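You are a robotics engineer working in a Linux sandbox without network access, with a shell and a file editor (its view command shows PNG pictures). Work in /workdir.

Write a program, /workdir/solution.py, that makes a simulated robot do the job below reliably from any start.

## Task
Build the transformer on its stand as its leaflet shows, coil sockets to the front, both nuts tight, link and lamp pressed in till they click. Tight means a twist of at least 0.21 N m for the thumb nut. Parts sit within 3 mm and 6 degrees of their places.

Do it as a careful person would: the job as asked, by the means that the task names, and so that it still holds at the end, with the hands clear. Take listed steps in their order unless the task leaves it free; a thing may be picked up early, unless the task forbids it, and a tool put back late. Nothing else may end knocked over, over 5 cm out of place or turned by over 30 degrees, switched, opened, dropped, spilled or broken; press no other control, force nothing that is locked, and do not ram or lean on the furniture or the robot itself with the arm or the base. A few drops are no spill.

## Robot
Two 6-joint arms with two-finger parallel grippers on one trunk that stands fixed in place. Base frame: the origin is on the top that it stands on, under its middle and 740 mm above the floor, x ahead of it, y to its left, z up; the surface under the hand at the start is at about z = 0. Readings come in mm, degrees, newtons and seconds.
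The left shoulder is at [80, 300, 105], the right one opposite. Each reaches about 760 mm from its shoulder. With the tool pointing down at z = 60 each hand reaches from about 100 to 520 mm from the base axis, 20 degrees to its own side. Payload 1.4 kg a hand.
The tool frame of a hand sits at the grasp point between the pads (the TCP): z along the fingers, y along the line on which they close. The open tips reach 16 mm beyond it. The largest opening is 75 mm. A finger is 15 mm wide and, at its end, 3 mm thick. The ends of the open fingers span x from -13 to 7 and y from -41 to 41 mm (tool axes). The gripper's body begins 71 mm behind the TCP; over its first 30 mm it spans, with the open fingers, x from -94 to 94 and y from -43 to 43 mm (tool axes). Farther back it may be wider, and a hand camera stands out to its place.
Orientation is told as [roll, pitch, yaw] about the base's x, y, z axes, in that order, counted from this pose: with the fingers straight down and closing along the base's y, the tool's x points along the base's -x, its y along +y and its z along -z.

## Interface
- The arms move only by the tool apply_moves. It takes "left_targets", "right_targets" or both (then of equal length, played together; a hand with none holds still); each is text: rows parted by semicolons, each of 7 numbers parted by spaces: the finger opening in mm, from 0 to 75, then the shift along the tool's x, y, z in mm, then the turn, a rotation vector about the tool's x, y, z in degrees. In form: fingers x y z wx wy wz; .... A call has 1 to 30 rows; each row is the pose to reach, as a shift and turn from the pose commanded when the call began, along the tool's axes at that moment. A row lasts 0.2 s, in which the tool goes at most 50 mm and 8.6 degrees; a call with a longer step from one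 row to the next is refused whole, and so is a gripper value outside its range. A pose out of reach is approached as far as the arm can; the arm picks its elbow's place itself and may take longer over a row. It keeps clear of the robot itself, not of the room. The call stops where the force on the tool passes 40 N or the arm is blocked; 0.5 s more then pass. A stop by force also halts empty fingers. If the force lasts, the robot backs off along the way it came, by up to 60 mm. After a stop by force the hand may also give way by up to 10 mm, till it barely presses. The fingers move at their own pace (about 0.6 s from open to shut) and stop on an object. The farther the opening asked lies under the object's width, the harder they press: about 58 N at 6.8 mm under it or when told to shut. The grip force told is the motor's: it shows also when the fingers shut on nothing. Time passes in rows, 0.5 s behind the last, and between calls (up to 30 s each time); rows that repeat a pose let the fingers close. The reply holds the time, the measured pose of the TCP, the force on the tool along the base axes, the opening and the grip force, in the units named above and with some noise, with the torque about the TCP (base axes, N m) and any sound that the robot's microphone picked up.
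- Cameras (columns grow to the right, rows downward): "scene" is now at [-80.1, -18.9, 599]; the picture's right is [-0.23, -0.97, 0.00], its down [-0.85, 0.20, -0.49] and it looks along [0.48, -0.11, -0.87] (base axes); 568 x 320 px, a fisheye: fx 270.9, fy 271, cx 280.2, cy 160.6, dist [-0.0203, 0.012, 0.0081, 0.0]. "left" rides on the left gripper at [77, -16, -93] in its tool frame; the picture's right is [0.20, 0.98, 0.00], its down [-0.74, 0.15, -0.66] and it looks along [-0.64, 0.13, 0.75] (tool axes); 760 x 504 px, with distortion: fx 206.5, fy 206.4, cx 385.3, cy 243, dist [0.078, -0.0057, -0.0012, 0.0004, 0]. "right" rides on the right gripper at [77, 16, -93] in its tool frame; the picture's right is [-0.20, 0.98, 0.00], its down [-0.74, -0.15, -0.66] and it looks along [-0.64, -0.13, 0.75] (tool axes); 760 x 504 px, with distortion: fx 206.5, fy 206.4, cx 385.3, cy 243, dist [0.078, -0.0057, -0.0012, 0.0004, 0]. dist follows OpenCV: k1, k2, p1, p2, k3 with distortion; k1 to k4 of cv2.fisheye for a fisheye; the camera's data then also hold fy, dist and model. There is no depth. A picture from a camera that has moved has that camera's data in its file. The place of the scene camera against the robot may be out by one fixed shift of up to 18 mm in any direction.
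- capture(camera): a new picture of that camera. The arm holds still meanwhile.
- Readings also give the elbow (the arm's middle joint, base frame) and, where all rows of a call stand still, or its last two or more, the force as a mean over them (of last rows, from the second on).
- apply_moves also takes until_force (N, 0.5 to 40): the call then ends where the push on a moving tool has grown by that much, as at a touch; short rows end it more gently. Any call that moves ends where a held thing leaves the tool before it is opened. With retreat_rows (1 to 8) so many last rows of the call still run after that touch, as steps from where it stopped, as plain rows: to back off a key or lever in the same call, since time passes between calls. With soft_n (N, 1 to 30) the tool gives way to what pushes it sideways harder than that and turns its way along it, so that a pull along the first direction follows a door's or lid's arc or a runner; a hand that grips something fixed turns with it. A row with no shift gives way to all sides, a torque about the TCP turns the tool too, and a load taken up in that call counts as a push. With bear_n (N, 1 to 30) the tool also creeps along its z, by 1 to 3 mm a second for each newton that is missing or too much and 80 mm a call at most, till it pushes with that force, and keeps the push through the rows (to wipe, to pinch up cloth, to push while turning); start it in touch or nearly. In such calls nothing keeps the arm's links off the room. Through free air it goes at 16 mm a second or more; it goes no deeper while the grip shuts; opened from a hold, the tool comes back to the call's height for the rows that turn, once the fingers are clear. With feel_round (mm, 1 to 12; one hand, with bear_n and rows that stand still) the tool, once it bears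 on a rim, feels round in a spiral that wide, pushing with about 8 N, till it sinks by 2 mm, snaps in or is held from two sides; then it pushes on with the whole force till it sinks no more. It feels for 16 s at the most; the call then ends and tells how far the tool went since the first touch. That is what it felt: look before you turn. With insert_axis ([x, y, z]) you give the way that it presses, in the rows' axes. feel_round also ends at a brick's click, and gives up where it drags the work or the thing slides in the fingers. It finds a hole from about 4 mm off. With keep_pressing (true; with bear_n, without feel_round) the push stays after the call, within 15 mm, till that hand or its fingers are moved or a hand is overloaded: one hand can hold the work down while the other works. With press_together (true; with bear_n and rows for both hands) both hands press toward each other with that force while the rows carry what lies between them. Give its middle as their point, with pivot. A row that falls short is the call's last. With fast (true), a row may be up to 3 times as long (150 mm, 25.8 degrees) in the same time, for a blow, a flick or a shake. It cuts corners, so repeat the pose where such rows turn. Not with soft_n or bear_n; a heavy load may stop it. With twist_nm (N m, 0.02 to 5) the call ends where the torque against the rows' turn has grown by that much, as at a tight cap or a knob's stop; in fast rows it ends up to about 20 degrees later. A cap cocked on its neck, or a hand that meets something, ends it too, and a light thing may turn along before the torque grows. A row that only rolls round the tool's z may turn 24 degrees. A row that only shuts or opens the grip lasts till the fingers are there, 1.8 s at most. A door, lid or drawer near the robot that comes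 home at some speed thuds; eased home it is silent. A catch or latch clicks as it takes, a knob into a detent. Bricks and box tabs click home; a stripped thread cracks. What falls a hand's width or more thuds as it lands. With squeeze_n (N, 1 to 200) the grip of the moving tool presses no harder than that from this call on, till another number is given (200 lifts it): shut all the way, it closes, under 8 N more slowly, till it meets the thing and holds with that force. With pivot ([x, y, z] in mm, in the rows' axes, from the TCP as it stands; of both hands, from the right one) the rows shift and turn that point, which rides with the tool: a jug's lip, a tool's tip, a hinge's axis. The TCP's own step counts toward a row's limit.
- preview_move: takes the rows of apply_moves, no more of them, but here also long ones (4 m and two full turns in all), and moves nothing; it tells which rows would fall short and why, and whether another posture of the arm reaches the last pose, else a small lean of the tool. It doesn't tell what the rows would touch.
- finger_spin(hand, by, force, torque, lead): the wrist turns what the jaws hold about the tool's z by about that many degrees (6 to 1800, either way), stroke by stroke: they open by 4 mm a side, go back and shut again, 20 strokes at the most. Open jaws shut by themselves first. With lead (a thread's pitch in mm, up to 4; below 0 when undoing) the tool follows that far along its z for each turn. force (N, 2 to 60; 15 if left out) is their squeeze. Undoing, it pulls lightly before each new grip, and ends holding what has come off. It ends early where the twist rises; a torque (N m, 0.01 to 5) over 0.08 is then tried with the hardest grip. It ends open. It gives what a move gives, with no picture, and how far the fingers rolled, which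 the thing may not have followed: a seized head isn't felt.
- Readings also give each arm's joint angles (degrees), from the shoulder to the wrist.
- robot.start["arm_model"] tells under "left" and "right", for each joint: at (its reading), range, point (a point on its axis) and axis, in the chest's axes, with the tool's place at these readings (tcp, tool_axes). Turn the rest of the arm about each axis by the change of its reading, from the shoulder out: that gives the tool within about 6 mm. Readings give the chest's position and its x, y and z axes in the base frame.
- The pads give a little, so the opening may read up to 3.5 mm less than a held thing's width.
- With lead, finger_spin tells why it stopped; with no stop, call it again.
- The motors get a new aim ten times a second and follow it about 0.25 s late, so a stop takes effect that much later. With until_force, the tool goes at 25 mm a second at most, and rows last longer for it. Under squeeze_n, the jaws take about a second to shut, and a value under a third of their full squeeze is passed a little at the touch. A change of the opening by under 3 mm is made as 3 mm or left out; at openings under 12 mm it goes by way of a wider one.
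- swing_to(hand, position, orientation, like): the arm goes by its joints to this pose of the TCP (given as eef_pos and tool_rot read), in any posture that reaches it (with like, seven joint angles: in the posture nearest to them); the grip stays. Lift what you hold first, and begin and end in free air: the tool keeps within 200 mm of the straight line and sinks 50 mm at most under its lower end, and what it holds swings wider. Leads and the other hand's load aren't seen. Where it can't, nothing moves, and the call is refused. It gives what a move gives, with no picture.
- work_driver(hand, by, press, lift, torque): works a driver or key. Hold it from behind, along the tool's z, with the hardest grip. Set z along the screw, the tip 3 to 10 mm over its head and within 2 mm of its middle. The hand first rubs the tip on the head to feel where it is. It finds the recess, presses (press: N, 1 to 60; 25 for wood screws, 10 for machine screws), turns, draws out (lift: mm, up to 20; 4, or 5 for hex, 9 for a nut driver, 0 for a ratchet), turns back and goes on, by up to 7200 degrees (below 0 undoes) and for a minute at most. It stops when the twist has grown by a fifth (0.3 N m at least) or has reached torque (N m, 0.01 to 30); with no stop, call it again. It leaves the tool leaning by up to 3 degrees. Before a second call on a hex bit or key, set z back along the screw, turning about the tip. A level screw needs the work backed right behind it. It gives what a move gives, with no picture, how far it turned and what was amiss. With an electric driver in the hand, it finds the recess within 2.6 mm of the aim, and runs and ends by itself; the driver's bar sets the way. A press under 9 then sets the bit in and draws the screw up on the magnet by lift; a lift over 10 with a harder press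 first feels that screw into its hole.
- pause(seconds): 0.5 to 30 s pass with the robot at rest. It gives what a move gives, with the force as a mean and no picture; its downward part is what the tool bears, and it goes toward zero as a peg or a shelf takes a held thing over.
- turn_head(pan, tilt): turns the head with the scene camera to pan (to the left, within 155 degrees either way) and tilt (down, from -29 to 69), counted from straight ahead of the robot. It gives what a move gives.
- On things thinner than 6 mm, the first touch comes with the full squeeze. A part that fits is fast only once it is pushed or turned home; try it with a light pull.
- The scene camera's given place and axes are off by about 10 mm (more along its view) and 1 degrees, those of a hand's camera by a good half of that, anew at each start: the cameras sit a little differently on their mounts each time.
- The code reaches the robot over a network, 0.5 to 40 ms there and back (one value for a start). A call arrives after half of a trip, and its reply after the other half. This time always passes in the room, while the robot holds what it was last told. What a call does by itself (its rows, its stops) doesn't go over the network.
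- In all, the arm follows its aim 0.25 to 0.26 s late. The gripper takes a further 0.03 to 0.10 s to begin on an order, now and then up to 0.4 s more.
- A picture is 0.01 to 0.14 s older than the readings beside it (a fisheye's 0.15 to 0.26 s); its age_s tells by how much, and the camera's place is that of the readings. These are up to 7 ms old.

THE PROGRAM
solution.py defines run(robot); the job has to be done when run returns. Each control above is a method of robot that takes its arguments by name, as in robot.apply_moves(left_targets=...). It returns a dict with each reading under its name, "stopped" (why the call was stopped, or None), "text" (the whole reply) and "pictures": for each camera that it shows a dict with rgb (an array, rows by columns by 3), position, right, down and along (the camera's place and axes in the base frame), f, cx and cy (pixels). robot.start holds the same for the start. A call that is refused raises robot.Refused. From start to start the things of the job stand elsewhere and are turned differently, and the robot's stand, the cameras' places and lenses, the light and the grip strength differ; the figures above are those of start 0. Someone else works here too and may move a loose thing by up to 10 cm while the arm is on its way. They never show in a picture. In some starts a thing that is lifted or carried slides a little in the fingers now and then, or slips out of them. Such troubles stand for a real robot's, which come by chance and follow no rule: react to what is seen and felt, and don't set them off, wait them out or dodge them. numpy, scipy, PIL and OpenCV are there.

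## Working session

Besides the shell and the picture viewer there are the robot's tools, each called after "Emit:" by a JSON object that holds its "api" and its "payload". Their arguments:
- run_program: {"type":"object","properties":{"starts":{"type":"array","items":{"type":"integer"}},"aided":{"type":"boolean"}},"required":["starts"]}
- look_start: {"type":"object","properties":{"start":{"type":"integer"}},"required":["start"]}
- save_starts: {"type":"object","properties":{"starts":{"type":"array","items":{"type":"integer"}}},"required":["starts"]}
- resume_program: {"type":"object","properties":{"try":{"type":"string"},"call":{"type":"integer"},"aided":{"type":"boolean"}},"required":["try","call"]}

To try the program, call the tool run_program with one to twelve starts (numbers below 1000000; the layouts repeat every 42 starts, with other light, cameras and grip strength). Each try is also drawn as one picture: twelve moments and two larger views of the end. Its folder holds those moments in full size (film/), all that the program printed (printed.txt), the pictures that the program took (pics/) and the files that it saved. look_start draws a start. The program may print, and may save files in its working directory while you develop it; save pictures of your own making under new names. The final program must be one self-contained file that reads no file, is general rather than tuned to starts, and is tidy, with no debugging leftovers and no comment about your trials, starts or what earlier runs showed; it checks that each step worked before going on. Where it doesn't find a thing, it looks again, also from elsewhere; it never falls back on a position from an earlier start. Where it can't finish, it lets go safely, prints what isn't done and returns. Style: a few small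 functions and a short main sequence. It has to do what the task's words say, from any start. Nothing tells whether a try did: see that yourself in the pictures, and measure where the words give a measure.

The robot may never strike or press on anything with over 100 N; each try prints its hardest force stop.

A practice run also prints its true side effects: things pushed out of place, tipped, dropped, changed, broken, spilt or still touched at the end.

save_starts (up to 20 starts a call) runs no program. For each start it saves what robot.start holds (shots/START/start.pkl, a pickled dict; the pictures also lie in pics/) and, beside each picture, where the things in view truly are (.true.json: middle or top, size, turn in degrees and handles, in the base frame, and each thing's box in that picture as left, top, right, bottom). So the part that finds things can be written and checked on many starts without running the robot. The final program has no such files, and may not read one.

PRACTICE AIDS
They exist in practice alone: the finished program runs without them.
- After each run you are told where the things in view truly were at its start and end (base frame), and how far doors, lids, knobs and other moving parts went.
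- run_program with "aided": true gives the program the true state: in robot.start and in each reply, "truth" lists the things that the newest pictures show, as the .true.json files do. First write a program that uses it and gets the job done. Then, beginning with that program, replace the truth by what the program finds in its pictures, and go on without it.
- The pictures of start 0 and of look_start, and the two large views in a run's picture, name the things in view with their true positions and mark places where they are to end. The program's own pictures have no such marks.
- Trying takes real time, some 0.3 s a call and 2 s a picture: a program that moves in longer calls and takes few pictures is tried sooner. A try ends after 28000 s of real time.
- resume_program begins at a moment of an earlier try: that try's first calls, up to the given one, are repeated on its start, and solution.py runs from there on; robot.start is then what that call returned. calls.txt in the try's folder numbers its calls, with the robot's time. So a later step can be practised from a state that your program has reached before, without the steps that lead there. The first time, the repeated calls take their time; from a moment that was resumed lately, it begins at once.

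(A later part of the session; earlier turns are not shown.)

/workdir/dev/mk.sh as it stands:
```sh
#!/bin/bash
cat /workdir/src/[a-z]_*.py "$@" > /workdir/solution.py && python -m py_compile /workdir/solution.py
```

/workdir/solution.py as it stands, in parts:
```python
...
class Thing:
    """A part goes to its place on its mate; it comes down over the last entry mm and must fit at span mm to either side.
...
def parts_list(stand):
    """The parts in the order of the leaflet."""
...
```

```bash
cd /workdir; cat src/h_cell.py src/i_plan.py
```

```text
# ---------------------------------------------------------------- the bench and what is known about it

class Cell:
    """What is known about the bench, and the arms that work on it."""

    def __init__(self, robot):
        self.robot, self.stand, self.holder = robot, Thing("stand", STAND), Thing("holder", HOLDER)
        self.parts = parts_list(self.stand)
        self.things = [self.stand, self.holder] + self.parts
        self.arms = {side: Arm(robot, side) for side in ("right", "left")}
        self.ground, self.bench = robot_ground(dict.fromkeys(self.arms, EYE)), {}
        self.litter = self.bare = np.zeros(MAP_SIZE, np.uint8)

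    def find_stand(self):
        picture = self.robot.start["pictures"]["scene"]
        for pan in (-15, -45, 20, None):
            view = View(picture, given_pose(picture))
            view.table = bench_colour(view)
            rating, T = search([view], STAND, UPRIGHT, [], np.array([330, 0]), (200, 500), self.ground, np.arange(-45, 46, 5), 8)
            if rating > .2:
                self.stand.pose, self.stand.seated = shift(*T[:2, 3]) @ turn(Z, untwist(T)[5]), True
                self.ground = np.maximum(self.ground, boards(self.litter, self.bare, T))
                return
            if pan is not None:
                self.robot.turn_head(pan=pan, tilt=58)
                picture = self.robot.capture(camera="scene")["pictures"]["scene"]
        raise Failed("the stand is nowhere in sight")

    def known(self, *left_out, seated=(True, False)):
        return [(t.shape, t.pose) for t in self.things if t.pose is not None and t not in left_out and t.seated in seated]

    def terrain(self, *left_out, floor=0, turn_of=None):
        """The obstacles as they are, or as they will be when a certain part has its turn."""
        due = [t for t in self.parts[:self.parts.index(turn_of)] if not t.seated] if turn_of else []
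        return Terrain(np.maximum(self.ground, floor), self.known(*left_out, *due) + [(t.shape, t.target()) for t in due], self.litter)

    def look(self, arm, rounds=1):
        """A picture from the hand, which also tells where the hand is and how it holds what it holds."""
        view = arm.capture()
        view.table = self.bench[arm.side] = self.bench[arm.side] if arm.side in self.bench else bench_colour(view)
        if arm.held:
            arm.see_grip(view)
        doubt = arm.model.doubt(arm.q) * (6 if arm.held else 2 * rounds)
        if len(arm.model.sightings) < 2:
            view.pose, doubt = onto_green(view, self.stand.pose, doubt / 3), doubt / 12
        view.located = arm.locate(view, self.known(seated=[True]), self.known(seated=[False]), doubt, rounds)
        if not view.located:
            view.pose = arm.camera()
        note("look", arm, view)
        return view

    def track(self, view, thing, slide):
        """Measure anew where a thing is that is known to within so many mm and degrees. Returns whether it was there."""
        others, shape = self.known(thing), thing.shape
        fit = align(view, [(shape, EYE)], thing.pose, level_spread(thing.pose, slide, slide, slide / 3, 25 / shape.reach), others)
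        alike = likeness([view], shape, fit.pose, others)[0]
        note("track", thing.name, round(fit.share, 2), round(fit.support), round(alike, 2), untwist(inv(thing.pose) @ fit.pose))
        if fit.share > (.35 if alike > .1 else .52):
            thing.pose = fit.pose
        return thing.pose is fit.pose

    def check(self, arm, thing, slide):
        """Look at a thing that should be near the hand, and give it up as lost if it isn't."""
        if not self.track(self.look(arm), thing, slide):
            thing.last_seen, thing.pose = thing.pose, None
            raise Failed(f"the {thing.name} is not where it was")

    def viewpoints(self, arm, target, terrain, lowest=150):
        """Many raised postures that face the target, with their cameras' poses."""
        bearing = np.degrees(np.arctan2(*(target - SHOULDER[arm.side])[1::-1]))
        q = RNG.uniform([bearing - 50, -45, 35, -40, -30, -105], [bearing + 50, 45, 130, 10, 30, 105], (6000, 6))
        q[:, 3] += 180 - q[:, 1] - q[:, 2]
        tools = arm.model.tool(q)
        keep = np.flatnonzero((joint_room(arm.side, q) > 6) & (abs(tools[:, Z, 3] - lowest - 55) < 55) & (tools[:, X, 3] > 110))[:500]
        keep = keep[terrain.penalty(apply(above(tools[keep], -15), hand_points(OPEN)[::4])) == 0]
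        return q[keep], tools[keep] @ arm.model.mount()

    def sight(self, arm, cameras, points, near=300):
        """How well each camera pose would show each point, from 0 to 1."""
        local = apply(inv(cameras), points)
        shown = View(self.robot.start["pictures"][arm.side], EYE, arm.riders()).shows(local)[1]
        return shown * np.minimum(1, near ** 2 * cameras[:, None, Z, 3] / norm(local, axis=-1) ** 3)

    def area(self):
        return self.stand.pose[:3, 3] - [30, 0, 0], (290, 400)

    def survey(self, arm, count):
        """Look at the stand and the bench round it from postures that also teach the most about the arm."""
        terrain = self.terrain(floor=90)
        q, cameras = self.viewpoints(arm, self.stand.pose[:3, 3], terrain)
        cells = Chart(*self.area(), 30, 0).points.reshape(-1, 3)
        stand, bench = (self.sight(arm, cameras, points) for points in (apply(self.stand.pose, STAND.corners), cells))
        stand = stand.mean(1) ** .5 * (stand > 0).mean(1) ** 3
        unseen, views = np.ones(len(cells)), []
        while len(views) < count + 6 and sum(view.located for view in views) < count:
            lesson = np.linalg.slogdet(arm.model.doubt(q) / Calibration.NOISE.diagonal())[1] if views else 30
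            gain = (lesson + 4) * stand + 50 * (bench * unseen).mean(1) * bool(views) - abs(q - arm.q).max(1) / 60
            best = gain.argmax()
            self.move(arm, q[best], terrain)
            views.append(self.look(arm, 3))
            unseen, stand[best] = unseen * (1 - .8 * bench[best]), 0
        views = arm.calibrate(views, self.stand.pose)
        if len(views) < 4:
            arm.model = Calibration(arm.side, arm.model.given_mount)
            raise Failed(f"the {arm.side} hand's camera does not find the stand")
        return views

    def peek(self, points, weights):
        """A picture from the posture, of either arm, that shows the weighted points best."""
        terrain, options = self.terrain(floor=75), []
        for arm in self.arms.values():
            q, cameras = self.viewpoints(arm, weights @ points / weights.sum(), terrain, 110)
            gain = self.sight(arm, cameras, points, 150) @ weights * RNG.uniform(.6, 1, len(q))
            options += [(gain.max(), arm, q[gain.argmax()])] if len(q) else []
        _, arm, q = max(options, key=lambda option: option[0])
        self.move(arm, q, terrain)
        return self.look(arm)

    def find(self, thing, rests, views, centre, half, tries=8):
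        """Search the pictures for a thing, and take more of them while it isn't clearly seen. Returns whether it was found."""
        cells, examined = Chart(centre, half, 25, 0).points.reshape(-1, 3), []
        cells = cells[(self.ground.ravel()[cells_of(cells)] == 0) & (cells[:, X] > 30)]
        for attempt in range(tries):
            rating, T = search(views, thing.shape, rests, self.known(), centre, half, self.ground) if views else (0, None)
            looks = 0 if T is None else sum(norm(T[:3, 3] - place) < 30 for place in examined)
            note("find", thing.name, round(rating, 2), None if T is None else T[:3, 3], looks)
            if rating > SURE - .08 * min(looks, 2):
                thing.pose = T
                return True
            if rating > .1 and looks < 2:
                examined.append(T[:3, 3])
                views.append(self.peek(apply(T, thing.shape.corners), np.ones(len(thing.shape.corners))))
            else:
                unseen = np.prod([1 - .8 * view.clearness(cells, self.known()) for view in views] + [np.ones(len(cells))], 0)
                views.append(self.peek(cells, unseen ** 2))
        return False

    def find_again(self, thing):
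        views = []
        if not any(self.find(thing, thing.rests, views, *area) for area in ((thing.last_seen[:3, 3], 140, 4), self.area())):
            raise Failed(f"the {thing.name} is nowhere in sight")

    def map_ground(self, views):
        bases = {"left": EYE, "right": EYE, **{side: arm.model.base(arm.model.numbers) for side, arm in self.arms.items()}}
        cluttered, self.bare = clutter(views, self.known())
        self.ground = np.maximum(robot_ground(bases), boards(cluttered, self.bare, self.stand.pose))
        self.litter = cv2.dilate(cv2.morphologyEx(cluttered, cv2.MORPH_OPEN, disc(8)), disc(6))

    def park(self, arm, terrain):
        goal = np.array([60. if arm.side == "left" else -60, -10, 85, 78, 0, 0])
        if abs(arm.q - goal).max() > 5:
            arm.travel(goal, terrain)

    def move(self, arm, q, terrain):
        for other in self.arms.values():
            if other is not arm:
                self.park(other, terrain)
        arm.travel(q, terrain)

    def travel(self, arm, tool):
        self.move(arm, arm.model.joints(tool), self.terrain())


# ---------------------------------------------------------------- choosing a hand and a grip

LIFT, STANDOFF, STROKE, EASY = 45., 12., 80., 60.
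LEANS = shift(z=10) @ turn(X, [0, -10, 10]) @ shift(z=-10)
Plan = namedtuple("Plan", "cost arm hold grip lean pose direct")


def effort(arm, hold, stages, grips, terrain):
    """Cost of holding a thing through each series of poses (rows; the last pose is in free air) by each grip (columns)."""
    tools = stages[:, None] @ grips[:, None]
    cost = np.where(tools[:, :, 0, Z, Z] < -.15, 10 * (1 + tools[:, :, 0, Z, Z]), np.inf)
    ok = np.isfinite(cost)
    q = arm.model.joints(tools[ok])
    room, stretch = joint_room(arm.side, q).min(-1), np.exp((40 - q[:, 0, 2]) / 10)
    cost[ok] += np.where(room > 2, 25 * np.exp(-room.clip(0) / 8) + stretch * (10 + 40 * (tools[ok][:, 0, Z, 3] > 60)), np.inf)
    ok = np.isfinite(cost)
    cost[ok] += np.concatenate([terrain.penalty(apply(np.float32(part[:, :-1]), hold.hand)).max(-1, initial=0)
                                for part in np.array_split(tools[ok], 1 + ok.sum() // 100)])
    return np.where(cost < 1000, cost, np.inf)


def lifted(poses):
    return np.stack([poses, above(poses, 25), above(poses, LIFT)], 1)


def arrival(thing):
    """The poses that a thing goes through at its place."""
    target = thing.target()
    stages = target @ turn(Z, [0, -STROKE / 2, -STROKE] if thing.shape is NUT else [0])
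    if thing.shape is NUT:
        stages = np.vstack([stages, above(stages, 9)])
    return np.vstack([stages, [above(target, thing.entry + STANDOFF)]]) @ thing.turns[:, None]


def free_spots(cell, thing, count=200):
    """Poses in which the thing could be put down on a bare part of the bench."""
    n, rests = 20 * count, thing.rests[:1] if abs(thing.last_seen[Z, :3] @ thing.rests[0][Z, :3]) > .9 > -thing.last_seen[Z, Z] else thing.rests
    places = RNG.uniform((140, -420), (450, 200), (n, 2))
    spots = shift(*places.T) @ turn(Z, RNG.uniform(0, 360, n)) @ RNG.choice(rests, n) @ RNG.choice(thing.turns, n)
    points = apply(above(spots, 1.1), np.vstack(thing.shape.skins)[::3])
    bare = cell.bare.ravel()[cells_of(points)].mean(1) > .9
    return spots[bare & (cell.terrain(thing).penalty(points) == 0) & (points[..., Z].min(1) < 5)][:count]


def via(arm, hold, spots, costs, terrain):
    """For each spot, the cost and number of the best grip there, given the grips' costs elsewhere."""
    good = np.argsort(costs)[:40]
    total = effort(arm, hold, lifted(spots), hold.grips[good], terrain) + costs[good]
    return total.min(1), good[total.argmin(1)]


def onward(cell, thing, spots):
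    """For each spot, what it will cost to take the thing from there to its place."""
    terrain, hold = cell.terrain(thing, turn_of=thing), thing.holds[0]
    return np.min([via(arm, hold, spots, effort(arm, hold, arrival(thing), hold.grips, terrain).min(0) + hold.costs, terrain)[0]
                   for arm in cell.arms.values()], 0)


def plan(cell, thing, terrain, direct=True):
    """The best way to pick a thing up, for its place or else for a spot from which it can be taken there by a new grip."""
    plans, picks, poses, thing.last_seen = [], [], thing.pose @ thing.turns, thing.pose
    for arm, hold in product(cell.arms.values(), thing.holds):
        cost = np.vstack([effort(arm, hold, lifted(poses), hold.grips @ lean, terrain) + hold.costs + 20 * (k > 0) for k, lean in enumerate(LEANS)])
        picks.append((arm, hold, cost.min(0), *np.divmod(cost.argmin(0), len(poses))))
    for arm, hold, cost, lean, first in picks if direct else []:
        put = effort(arm, hold, arrival(thing), hold.grips, terrain)
        k = (cost + put.min(0)).argmin()
        last = thing.turns[put[:, k].argmin()]
        plans.append(Plan(cost[k] + put[:, k].min(), arm, hold, last @ hold.grips[k], LEANS[lean[k]], poses[first[k]] @ inv(last), True))
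    if not any(p.cost < EASY for p in plans):
        spots = free_spots(cell, thing)
        rest = np.minimum(onward(cell, thing, spots), 500)
        for arm, hold, cost, lean, first in picks:
            cost, grips = via(arm, hold, spots, cost, terrain)
            best = (cost + rest).argmin()
            k = grips[best]
            plans.append(Plan(cost[best] + rest[best], arm, hold, hold.grips[k], LEANS[lean[k]], poses[first[k]], False))
    best = min(plans, key=lambda p: p.cost)
    note("plan", thing.name, best.cost.round(), best.arm.side, thing.holds.index(best.hold), best.grip[:3, 1:].T.ravel(), untwist(best.lean)[3], best.direct)
    return best
```

```bash
cd /workdir; cat src/j_skills.py src/k_nuts.py src/m_main.py src/z_dev.py
```

```text
# ---------------------------------------------------------------- picking and placing

def pick(cell, thing, direct):
    """Take a thing up, finding it anew if it was lost. Returns the arm that holds it."""
    if thing.pose is None:
        cell.find_again(thing)
    way = plan(cell, thing, cell.terrain(thing), direct)
    if not np.isfinite(way.cost):
        thing.pose = None
        raise Failed(f"no grip on the {thing.name} is within reach")
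    arm, tool = way.arm, way.grip @ way.lean
    arm.plan, arm.opening, thing.pose = way, way.hold.opening, way.pose
    cell.travel(arm, above(thing.pose @ tool, LIFT))
    cell.check(arm, thing, 3)
    arm.settle(above(thing.pose @ tool, 24), 2)
    cell.check(arm, thing, 1.5)
    arm.settle(above(thing.pose @ tool, 1.5))
    arm.settle(thing.pose @ tool, .8)
    arm.grip = inv(thing.pose) @ arm.tool() @ inv(way.lean)
    arm.fingers(0)
    note("width", arm.width)
    if not arm.holds():
        raise Failed(f"the fingers missed the {thing.name}")
    arm.held, thing.pose = thing, None
    arm.load, arm.lever = 9.81 * thing.mass, apply(inv(arm.grip), thing.shape.middle[None])[0]
    arm.rise(max(LIFT, thing.entry + 6))
    cell.look(arm)
    return arm


def line_up(cell, arm, height):
    """Bring the held thing to that height over its place, as the camera sees it."""
    thing = arm.held
    for k in range(4):
        view = cell.look(arm)
        if thing.mate is not cell.stand and cell.track(view, thing.mate, .5):
            thing.mate.pose = levelled(thing.mate)
        goal, ends = above(thing.target(), height) @ arm.grip, apply(inv(arm.grip), box([0], pm(thing.span), [0]))
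        miss = apply(arm.tool(), ends) - apply(goal, ends)
        note("miss", miss.ravel())
        if k and norm(miss * [1, 1, .5], axis=1).max() < .5:
            return
        arm.settle(goal, .4 if k else 1.5, ends)
        if k and norm(miss, axis=1).max() < 3:
            return


def levelled(thing):
    """A seated thing's pose without the errors in height and tilt, which its support rules out."""
    return thing.target() @ twist(untwist(inv(thing.target()) @ thing.pose) * [1, 1, 0, 0, 0, 1])


def lower(arm, goal, rest=0., widest=5):
    """Go down till rest mm over the goal, circling with a light push wherever it sticks. Returns whether it got there."""
    radius = 0
    aim = left = arm.tool()[Z, 3] - goal[Z, 3]
    while True:
        left = min(left, arm.tool()[Z, 3] - goal[Z, 3])
        note("lower", round(aim, 1), radius, (arm.tool() - goal)[:3, 3])
        if left < rest + 2.2 and aim < rest - 1:
            return True
        if left - aim < 3.5:
            aim = max(aim - 6, left - 6.5, rest - 2)
            arm.go(arm.line(above(goal, aim), 3), free=False)
        elif radius < widest:
            radius, aim = radius + 1, left - 3 - radius / 2
            arm.go(arm.joints(pose(ring(0, 0, radius + .5, aim, 8)) @ goal), free=False)
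        else:
            return False


def let_go(arm):
    arm.aim, arm.way = arm.q, np.zeros(6)
    arm.bear(0.)
    arm.held.pose, arm.held = arm.tool() @ inv(arm.grip), None
    arm.fingers(arm.plan.hold.opening)


def put_down(cell, arm):
    """Put the held thing on a free spot, if possible on one from which it is easy to take to its place."""
    thing, terrain = arm.held, cell.terrain()
    spots = free_spots(cell, thing, 400)
    cost = effort(arm, arm.plan.hold, lifted(above(spots, 2.5)), arm.grip[None], terrain)[:, 0]
    if not np.isfinite(cost).any():
        raise Failed(f"there is no room to put the {thing.name} down")
    spot = spots[(cost + np.minimum(onward(cell, thing, spots), 500)).argmin()]
    cell.travel(arm, above(spot, LIFT) @ arm.grip)
    cell.look(arm)
    arm.settle(above(spot, 8) @ arm.grip, 2)
    lower(arm, spot @ arm.grip, widest=0)
    let_go(arm)
    arm.rise(28)
    cell.check(arm, thing, 3)


def suits(cell, arm):
    """Whether the grip, as it has turned out, lets the held thing go to its place."""
    cost = effort(arm, arm.plan.hold, above(arrival(arm.held), 1), arm.grip[None], cell.terrain())[:, 0]
    note("suits", cost.min())
    arm.grip = arm.held.turns[cost.argmin()] @ arm.grip
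    return np.isfinite(cost.min())


def insert(cell, arm, rest=0.):
    """Carry the held thing to its place and lower it till rest mm over it."""
    thing = arm.held
    cell.travel(arm, above(thing.target(), thing.entry + STANDOFF) @ arm.grip)
    for attempt in range(5):
        line_up(cell, arm, thing.entry + 3)
        goal = thing.target() @ arm.grip
        if lower(arm, goal, rest) and (thing.entry or attempt > 2 or norm((arm.tool() - goal)[:2, 3]) < .9):
            note("inserted", thing.name, attempt)
            return
        arm.go(arm.line(above(goal, thing.entry + 5)))
    arm.plan = arm.plan._replace(direct=False)
    raise Failed(f"the {thing.name} does not go into its place")


def leave_seated(cell, arm, play):
    """Let go, back off and see that the thing sits within play of its place."""
    thing = arm.held
    let_go(arm)
    thing.pose = levelled(thing)
    arm.rise(28)
    cell.check(arm, thing, 2.5)
    off = untwist(inv(thing.target()) @ thing.pose)
    note("seated", thing.name, off)
    if norm(off[:2]) > play or abs(off[Z]) > play + 1 or norm(off[3:]) > 3.5:
        raise Failed(f"the {thing.name} does not sit right")
    thing.pose, thing.seated = levelled(thing), True


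def set_in(cell, arm):
    """Parts that are guided into their places can't be far out; one that is only laid on has to be seen to be close."""
    insert(cell, arm)
    leave_seated(cell, arm, 2 if arm.held.entry else 1.4)


def plug_in(cell, arm):
    """Set the pins into their sockets, and press harder and harder till they click."""
    plug, arm.clicked = arm.held, False
    insert(cell, arm, plug.entry - 6)
    arm.lever = apply(inv(arm.grip), np.array([[0, 0, plug.entry]]))[0]
    arm.go(arm.line(plug.target() @ arm.grip, 3), free=False)
    for force in range(6, 37, 3):
        arm.bear(-force)
        note("press", force, untwist(inv(plug.target()) @ arm.tool() @ inv(arm.grip)), arm.reply[arm.side + "_contact_force"])
        if arm.clicked:
            return leave_seated(cell, arm, 3)
    raise Failed(f"the {plug.name} does not click")


# ---------------------------------------------------------------- the nuts

PITCH, THREAD = 1.25, 8.
FACET, ACROSS_FACETS = 45, 27.5
SNUG, TIGHT = .12, .45


def nut_height(cell, nut):
    """Look how high the nut is on its post."""
    view = cell.look(nut.arm)
    fit = align(view, [(NUT, EYE)], nut.pose, spread(.2, .2, 2, .1, .1, .1), cell.known(nut))
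    note("gap", round(fit.share, 2), round(fit.pose[Z, 3] - nut.target()[Z, 3], 2))
    if fit.share < .38:
        raise Failed(f"the {nut.name} is not to be seen on its post")
    return fit.pose[Z, 3]


def put_on_post(cell, arm):
    """Leave the nut on its post, where it sinks to the start of the thread."""
    nut = arm.held
    insert(cell, arm, THREAD)
    let_go(arm)
    nut.arm, nut.grip, nut.idle, nut.angle = arm, above(arm.grip, 1), .09, 0.
    nut.pose = above(nut.target(), THREAD)
    arm.settle(nut.pose @ nut.grip)
    nut.bottom, nut.seated = nut_height(cell, nut) - THREAD, True


def reach_nut(cell, nut):
    arm, tool = nut.arm, nut.pose @ nut.grip
    if max(apart(arm.tool(), tool)) > 4:
        arm.opening = nut.holds[0].opening
        cell.travel(arm, above(tool, 20))
        cell.look(arm)
        arm.settle(above(tool, 14), 2)
    arm.settle(tool)


def roll(nut, angle, free=True):
    """Turn the hand about the post till it is so many degrees clockwise of its grip. Returns the twist that it feels."""
    arm = nut.arm
    now = -untwist(inv(nut.pose) @ arm.fix @ arm.model.tool(arm.aim) @ inv(nut.grip))[5]
    arm.go(arm.joints(nut.pose @ turn(Z, -np.linspace(now, angle, int(abs(angle - now) / 7) + 2)[1:]) @ nut.grip), free)
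    note("stroke", angle, round(arm.reply[arm.side + "_ft_torque"][Z] - nut.idle, 2), untwist(inv(nut.pose @ turn(Z, -angle)) @ arm.tool() @ inv(nut.grip)), arm.width, free)
    return arm.reply[arm.side + "_ft_torque"][Z] - nut.idle


def release(nut, turned):
    nut.pose = above(nut.pose, -PITCH * turned / 360)
    nut.arm.fingers(nut.holds[0].opening)


def spin(nut):
    """A quick stroke with a light grip. Returns the twist at its end."""
    nut.arm.fingers(0, 25)
    felt = roll(nut, STROKE, free=False)
    release(nut, STROKE)
    roll(nut, 0)
    return felt


def run_down(cell, nut, clearance=.7):
    """Spin the nut down to just over the bar, which one nut alone would lever off the yoke."""
    fall = PITCH * STROKE / 360
    reach_nut(cell, nut)
    for _ in range(6):
        gap = nut_height(cell, nut) - nut.bottom
        nut.pose, last = above(nut.target(), gap), gap < 2.2
        for _ in range(min(12, round((gap - clearance) / fall) - (0 if last else 3))):
            if spin(nut) > .08 and last:
                break
        if last:
            return nut.arm.rise(20)
    raise Failed(f"the {nut.name} does not run down its post")


def grip_facets(nut):
    """Shut the fingers hard where the knurl is narrowest, since elsewhere they roll off it."""
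    for _ in range(7):
        roll(nut, nut.angle)
        nut.arm.fingers(0)
        if nut.arm.width < ACROSS_FACETS:
            return
        release(nut, 0)
        nut.angle = (nut.angle + FACET / 7) % FACET
    nut.arm.fingers(0)


def tighten(cell, nut, limit):
    """Turn the nut in small steps till it takes that twist. Returns the degrees that it gave."""
    step, total = 3 if limit > SNUG else 6, 0
    reach_nut(cell, nut)
    while total < 720:
        grip_facets(nut)
        for angle in np.arange(nut.angle + step, STROKE, step):
            felt = roll(nut, angle, free=False)
            if felt > limit:
                break
        release(nut, angle - nut.angle)
        total, nut.angle = total + angle - nut.angle, angle % FACET
        if felt > limit:
            nut.arm.rise(20)
            note("tight", nut.name, limit, round(total), round(felt, 2))
            return total
    raise Failed(f"the {nut.name} does not get tight")


# ---------------------------------------------------------------- the job

def recover(cell):
    """After a mishap: note what was dropped, free the fingers of whatever isn't carried, and go up."""
    for arm in cell.arms.values():
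        if arm.held and not arm.holds():
            arm.held.last_seen, arm.held = arm.tool() @ inv(arm.grip), None
        arm.aim, arm.way, arm.sag, arm.load = arm.q, np.zeros(6), np.zeros(6), 9.81 * arm.held.mass if arm.held else 0.
        if not arm.held and arm.opening == 0:
            arm.bear(0.)
            arm.fingers(min(OPEN, max(arm.width + 8, arm.plan.hold.opening)))
        if arm.tool()[Z, 3] < 150:
            arm.rise(max(30, arm.held.entry + 6 if arm.held else 0))


def persist(step, cell, *details, tries=6):
    """Carry out a step, and take it up again after each mishap."""
    for attempt in range(tries):
        try:
            if attempt:
                recover(cell)
            return step(cell, *details)
        except (Failed, cell.robot.Refused) as mishap:
            print(f"Mishap: {mishap}.")
            note("mishap", str(mishap)); checkpoint(cell, "mishap")
            reason = mishap
    raise Failed(reason)


def get_bearings(cell):
    """Find the stand, calibrate each arm that can work at it, find the parts and map the bench."""
    cell.find_stand()
    views = []
    for side, arm in list(cell.arms.items()):
        if norm((cell.stand.pose[:3, 3] - SHOULDER[side])[:2]) < 590:
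            views += persist(Cell.survey, cell, arm, 7, tries=3)
        else:
            cell.park(cell.arms.pop(side), cell.terrain(floor=75))
    cell.map_ground(views)
    cell.find(cell.holder, cell.holder.rests, views, *cell.area(), 3)
    for part in cell.parts:
        part.last_seen = cell.stand.pose
        cell.find(part, part.rests[:2 if part.shape is LINK else 1], views, *cell.area())
    cell.map_ground(views)


def carrier(cell, thing, direct):
    return next((arm for arm in cell.arms.values() if arm.held is thing), None) or pick(cell, thing, direct)


def bring_within_reach(cell, thing):
    """Move a part now if the transformer is going to be in the way of picking it up."""
    if thing.pose is not None:
        later = plan(cell, thing, cell.terrain(thing, turn_of=thing)).cost
        if later < 80 or plan(cell, thing, cell.terrain(thing), False).cost > later - 15:
            return
    put_down(cell, carrier(cell, thing, False))


def install(cell, thing):
    """Take a part to its place, by way of a free spot if it needs a new grip."""
    for _ in range(4):
        arm = carrier(cell, thing, True)
        if arm.plan.direct and suits(cell, arm):
            return {NUT: put_on_post, LINK: plug_in, LAMP: plug_in}.get(thing.shape, set_in)(cell, arm)
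        put_down(cell, arm)
    raise Failed(f"no grip on the {thing.name} suits its place")


def clamp(cell, nuts):
    """Tighten the nuts in turn till neither gives any more."""
    for nut in nuts:
        persist(tighten, cell, nut, SNUG)
    for _ in range(5):
        if max(persist(tighten, cell, nut, TIGHT) for nut in nuts) < 10:
            return
    raise Failed("the nuts keep giving")


def withdraw(cell):
    """Put down whatever is still held, and take the hands clear."""
    recover(cell)
    for arm in cell.arms.values():
        if arm.held:
            put_down(cell, arm)
    for arm in cell.arms.values():
        cell.park(arm, cell.terrain())


# ---- development only
import pickle, time, io, os, traceback
np.set_printoptions(precision=2, suppress=True, linewidth=170)
LOG, TEXT, LOUD = [], [], {"!"}
def note(kind, *a):
    if kind == "move":
        arm, want, cmd, options = a
        LOG.append((kind, arm.side, want, cmd, arm.q, arm.sag, arm.way, arm.tool(), options, {k: v for k, v in arm.reply.items() if k not in ("pictures", "truth")}, arm.load))
    elif kind == "text":
        extra = [l for l in a[0].split("\n") if not l.startswith(("left_", "right_", "clock", "chest", "head ", "head_", "left joints", "right joints"))]
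        if extra and CELL: note("said", extra)
    elif kind == "look":
        arm, view = a
        LOG.append((kind, arm.side, view.picture, view.pose, view.table, arm.q, arm.width, arm.model.mount(), view.located, view.fit.share, view.fit.support,
                    (arm.held.name, arm.grip) if arm.held else None, [(t.name, t.pose) for t in CELL[0].things if t.pose is not None] if CELL else []))
        TEXT.append(f"look {sum(l[0] == 'look' for l in LOG) - 1} {arm.side} {view.fit.share:.2f} {view.fit.support:.0f} fix {(arm.tool() - arm.model.tool(arm.q))[:3, 3]}")
    else:
        LOG.append((kind,) + a)
        TEXT.append(" ".join(str(x) for x in (kind,) + a))
        if kind in LOUD: print(TEXT[-1])
CELL = []
class Counted:
    def __init__(self, robot): self._r, self.n, self.start, self.Refused, self.truth = robot, 0, robot.start, robot.Refused, {}
    def __getattr__(self, name):
        f = getattr(self._r, name)
        def call(**k):
            self.n += 1
            r = f(**k); self.last = r
            return r
        return call
def checkpoint(cell, label):
    shapes = {id(v): k for k, v in globals().items() if isinstance(v, Shape)}
    class P(pickle.Pickler):
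        def persistent_id(self, o):
            if isinstance(o, type) and globals().get(o.__name__) is o and o.__module__ == Cell.__module__: return ("class", o.__name__)
            if o is cell.robot: return ("robot",)
            if isinstance(o, Plan): return ("plan", {**o._asdict(), "arm": None})
            if isinstance(o, Thing): return ("thing", o.name)
            if isinstance(o, Shape) and id(o) in shapes: return ("class", shapes[id(o)])
            if isinstance(o, View): return ("view", o.picture, o.pose, o.riders, o.table)
    state = {t.name: {k: v for k, v in t.__dict__.items() if k in ("pose", "seated", "last_seen", "arm", "grip", "idle", "angle", "bottom")} for t in cell.things}
    d = dict(cell.__dict__)
    for k in ("ground", "litter", "bare"): d[k] = cv2.imencode(".png", np.uint16(d[k] * 10))[1]
    if label == "mishap": label += str(cell.robot.n)
    with open(f"ck_{label}.pkl", "wb") as f: P(f).dump((cell.robot.n, state, d, cell.robot.start if "pictures" in cell.robot.start else None))
    TEXT.append(f"ck {label} {cell.robot.n}")
def restore(robot, path):
    stand = Thing("stand", STAND); things = {t.name: t for t in [stand, Thing("holder", HOLDER)] + parts_list(stand)}
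    class U(pickle.Unpickler):
        def persistent_load(self, p):
            if p[0] == "class": return globals()[p[1]]
            if p[0] == "plan": return Plan(**p[1])
            if p[0] == "robot": return robot
            if p[0] == "thing": return things[p[1]]
            v = View(p[1], p[2], p[3]); v.table = p[4]; return v
    robot.n, state, d, robot.start = U(open(path, "rb")).load()
    for k, v in state.items(): things[k].__dict__.update(v)
    cell = Cell.__new__(Cell); cell.__dict__.update(d)
    for a in cell.arms.values(): a.__dict__.setdefault("lever", np.zeros(3))
    for k in ("ground", "litter", "bare"): setattr(cell, k, (cv2.imdecode(d[k], -1) / 10).astype(np.float32 if k == "ground" else np.uint8))
    return cell
def truth_pose(x):
    n = x['name']; c = x.get('centre'); y = x.get('yaw', 0)
    kind = [k for k in ('core', 'coil', 'yoke', 'bar', 'nut', 'link', 'lamp', 'holder') if k in n.split()]
    if not kind: return None
    kind = kind[0]; T = pose(c) @ turn(2, y - 90)
    if kind == 'coil': return n.split()[0], pose((c[0], c[1], c[2] - 23)) @ turn(2, y + 90) @ shift(10.5, 0, 0)
    if x['tilt'] > 45: T = T @ turn(1, 90)
    T = T @ shift(0, 0, -x['size'][2] / 2)
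    if kind == 'nut': T[2, 3] -= .5
    return kind, T
def session(robot, body):
    resumed = robot.start["clock"] > 1; robot = Counted(robot)
    try:
        if resumed: CELL.append(restore(robot, open("/workdir/dev/resume.txt").read().strip()))
        body(robot, CELL[0] if resumed else None)
    except Exception:
        print(traceback.format_exc()[-260:])
    finally:
        print(" ".join(f"{l[1].split()[0]}{l[2][:3].round(1)}".replace("  ", " ") for l in LOG if l[0] == "seated"), [l[2] for l in LOG if l[0] == "inserted"], *[f"{l[3]}/{l[4]}" for l in LOG if l[0] == "tight"])
        pickle.dump(LOG, open('log.pkl', 'wb')); open("notes.txt", "w").write("\n".join(TEXT))
```

```bash
cd /workdir; export OMP_NUM_THREADS=1 OPENBLAS_NUM_THREADS=1; dev/mk.sh dev/x1.py && python -m pyflakes solution.py 2>/dev/null | head; python -c "
import time; t=time.time()
import solution as s
st=s.Thing('stand',s.STAND); s.parts_list(st); print(time.time()-t)"
```

```text
6.784277439117432
```

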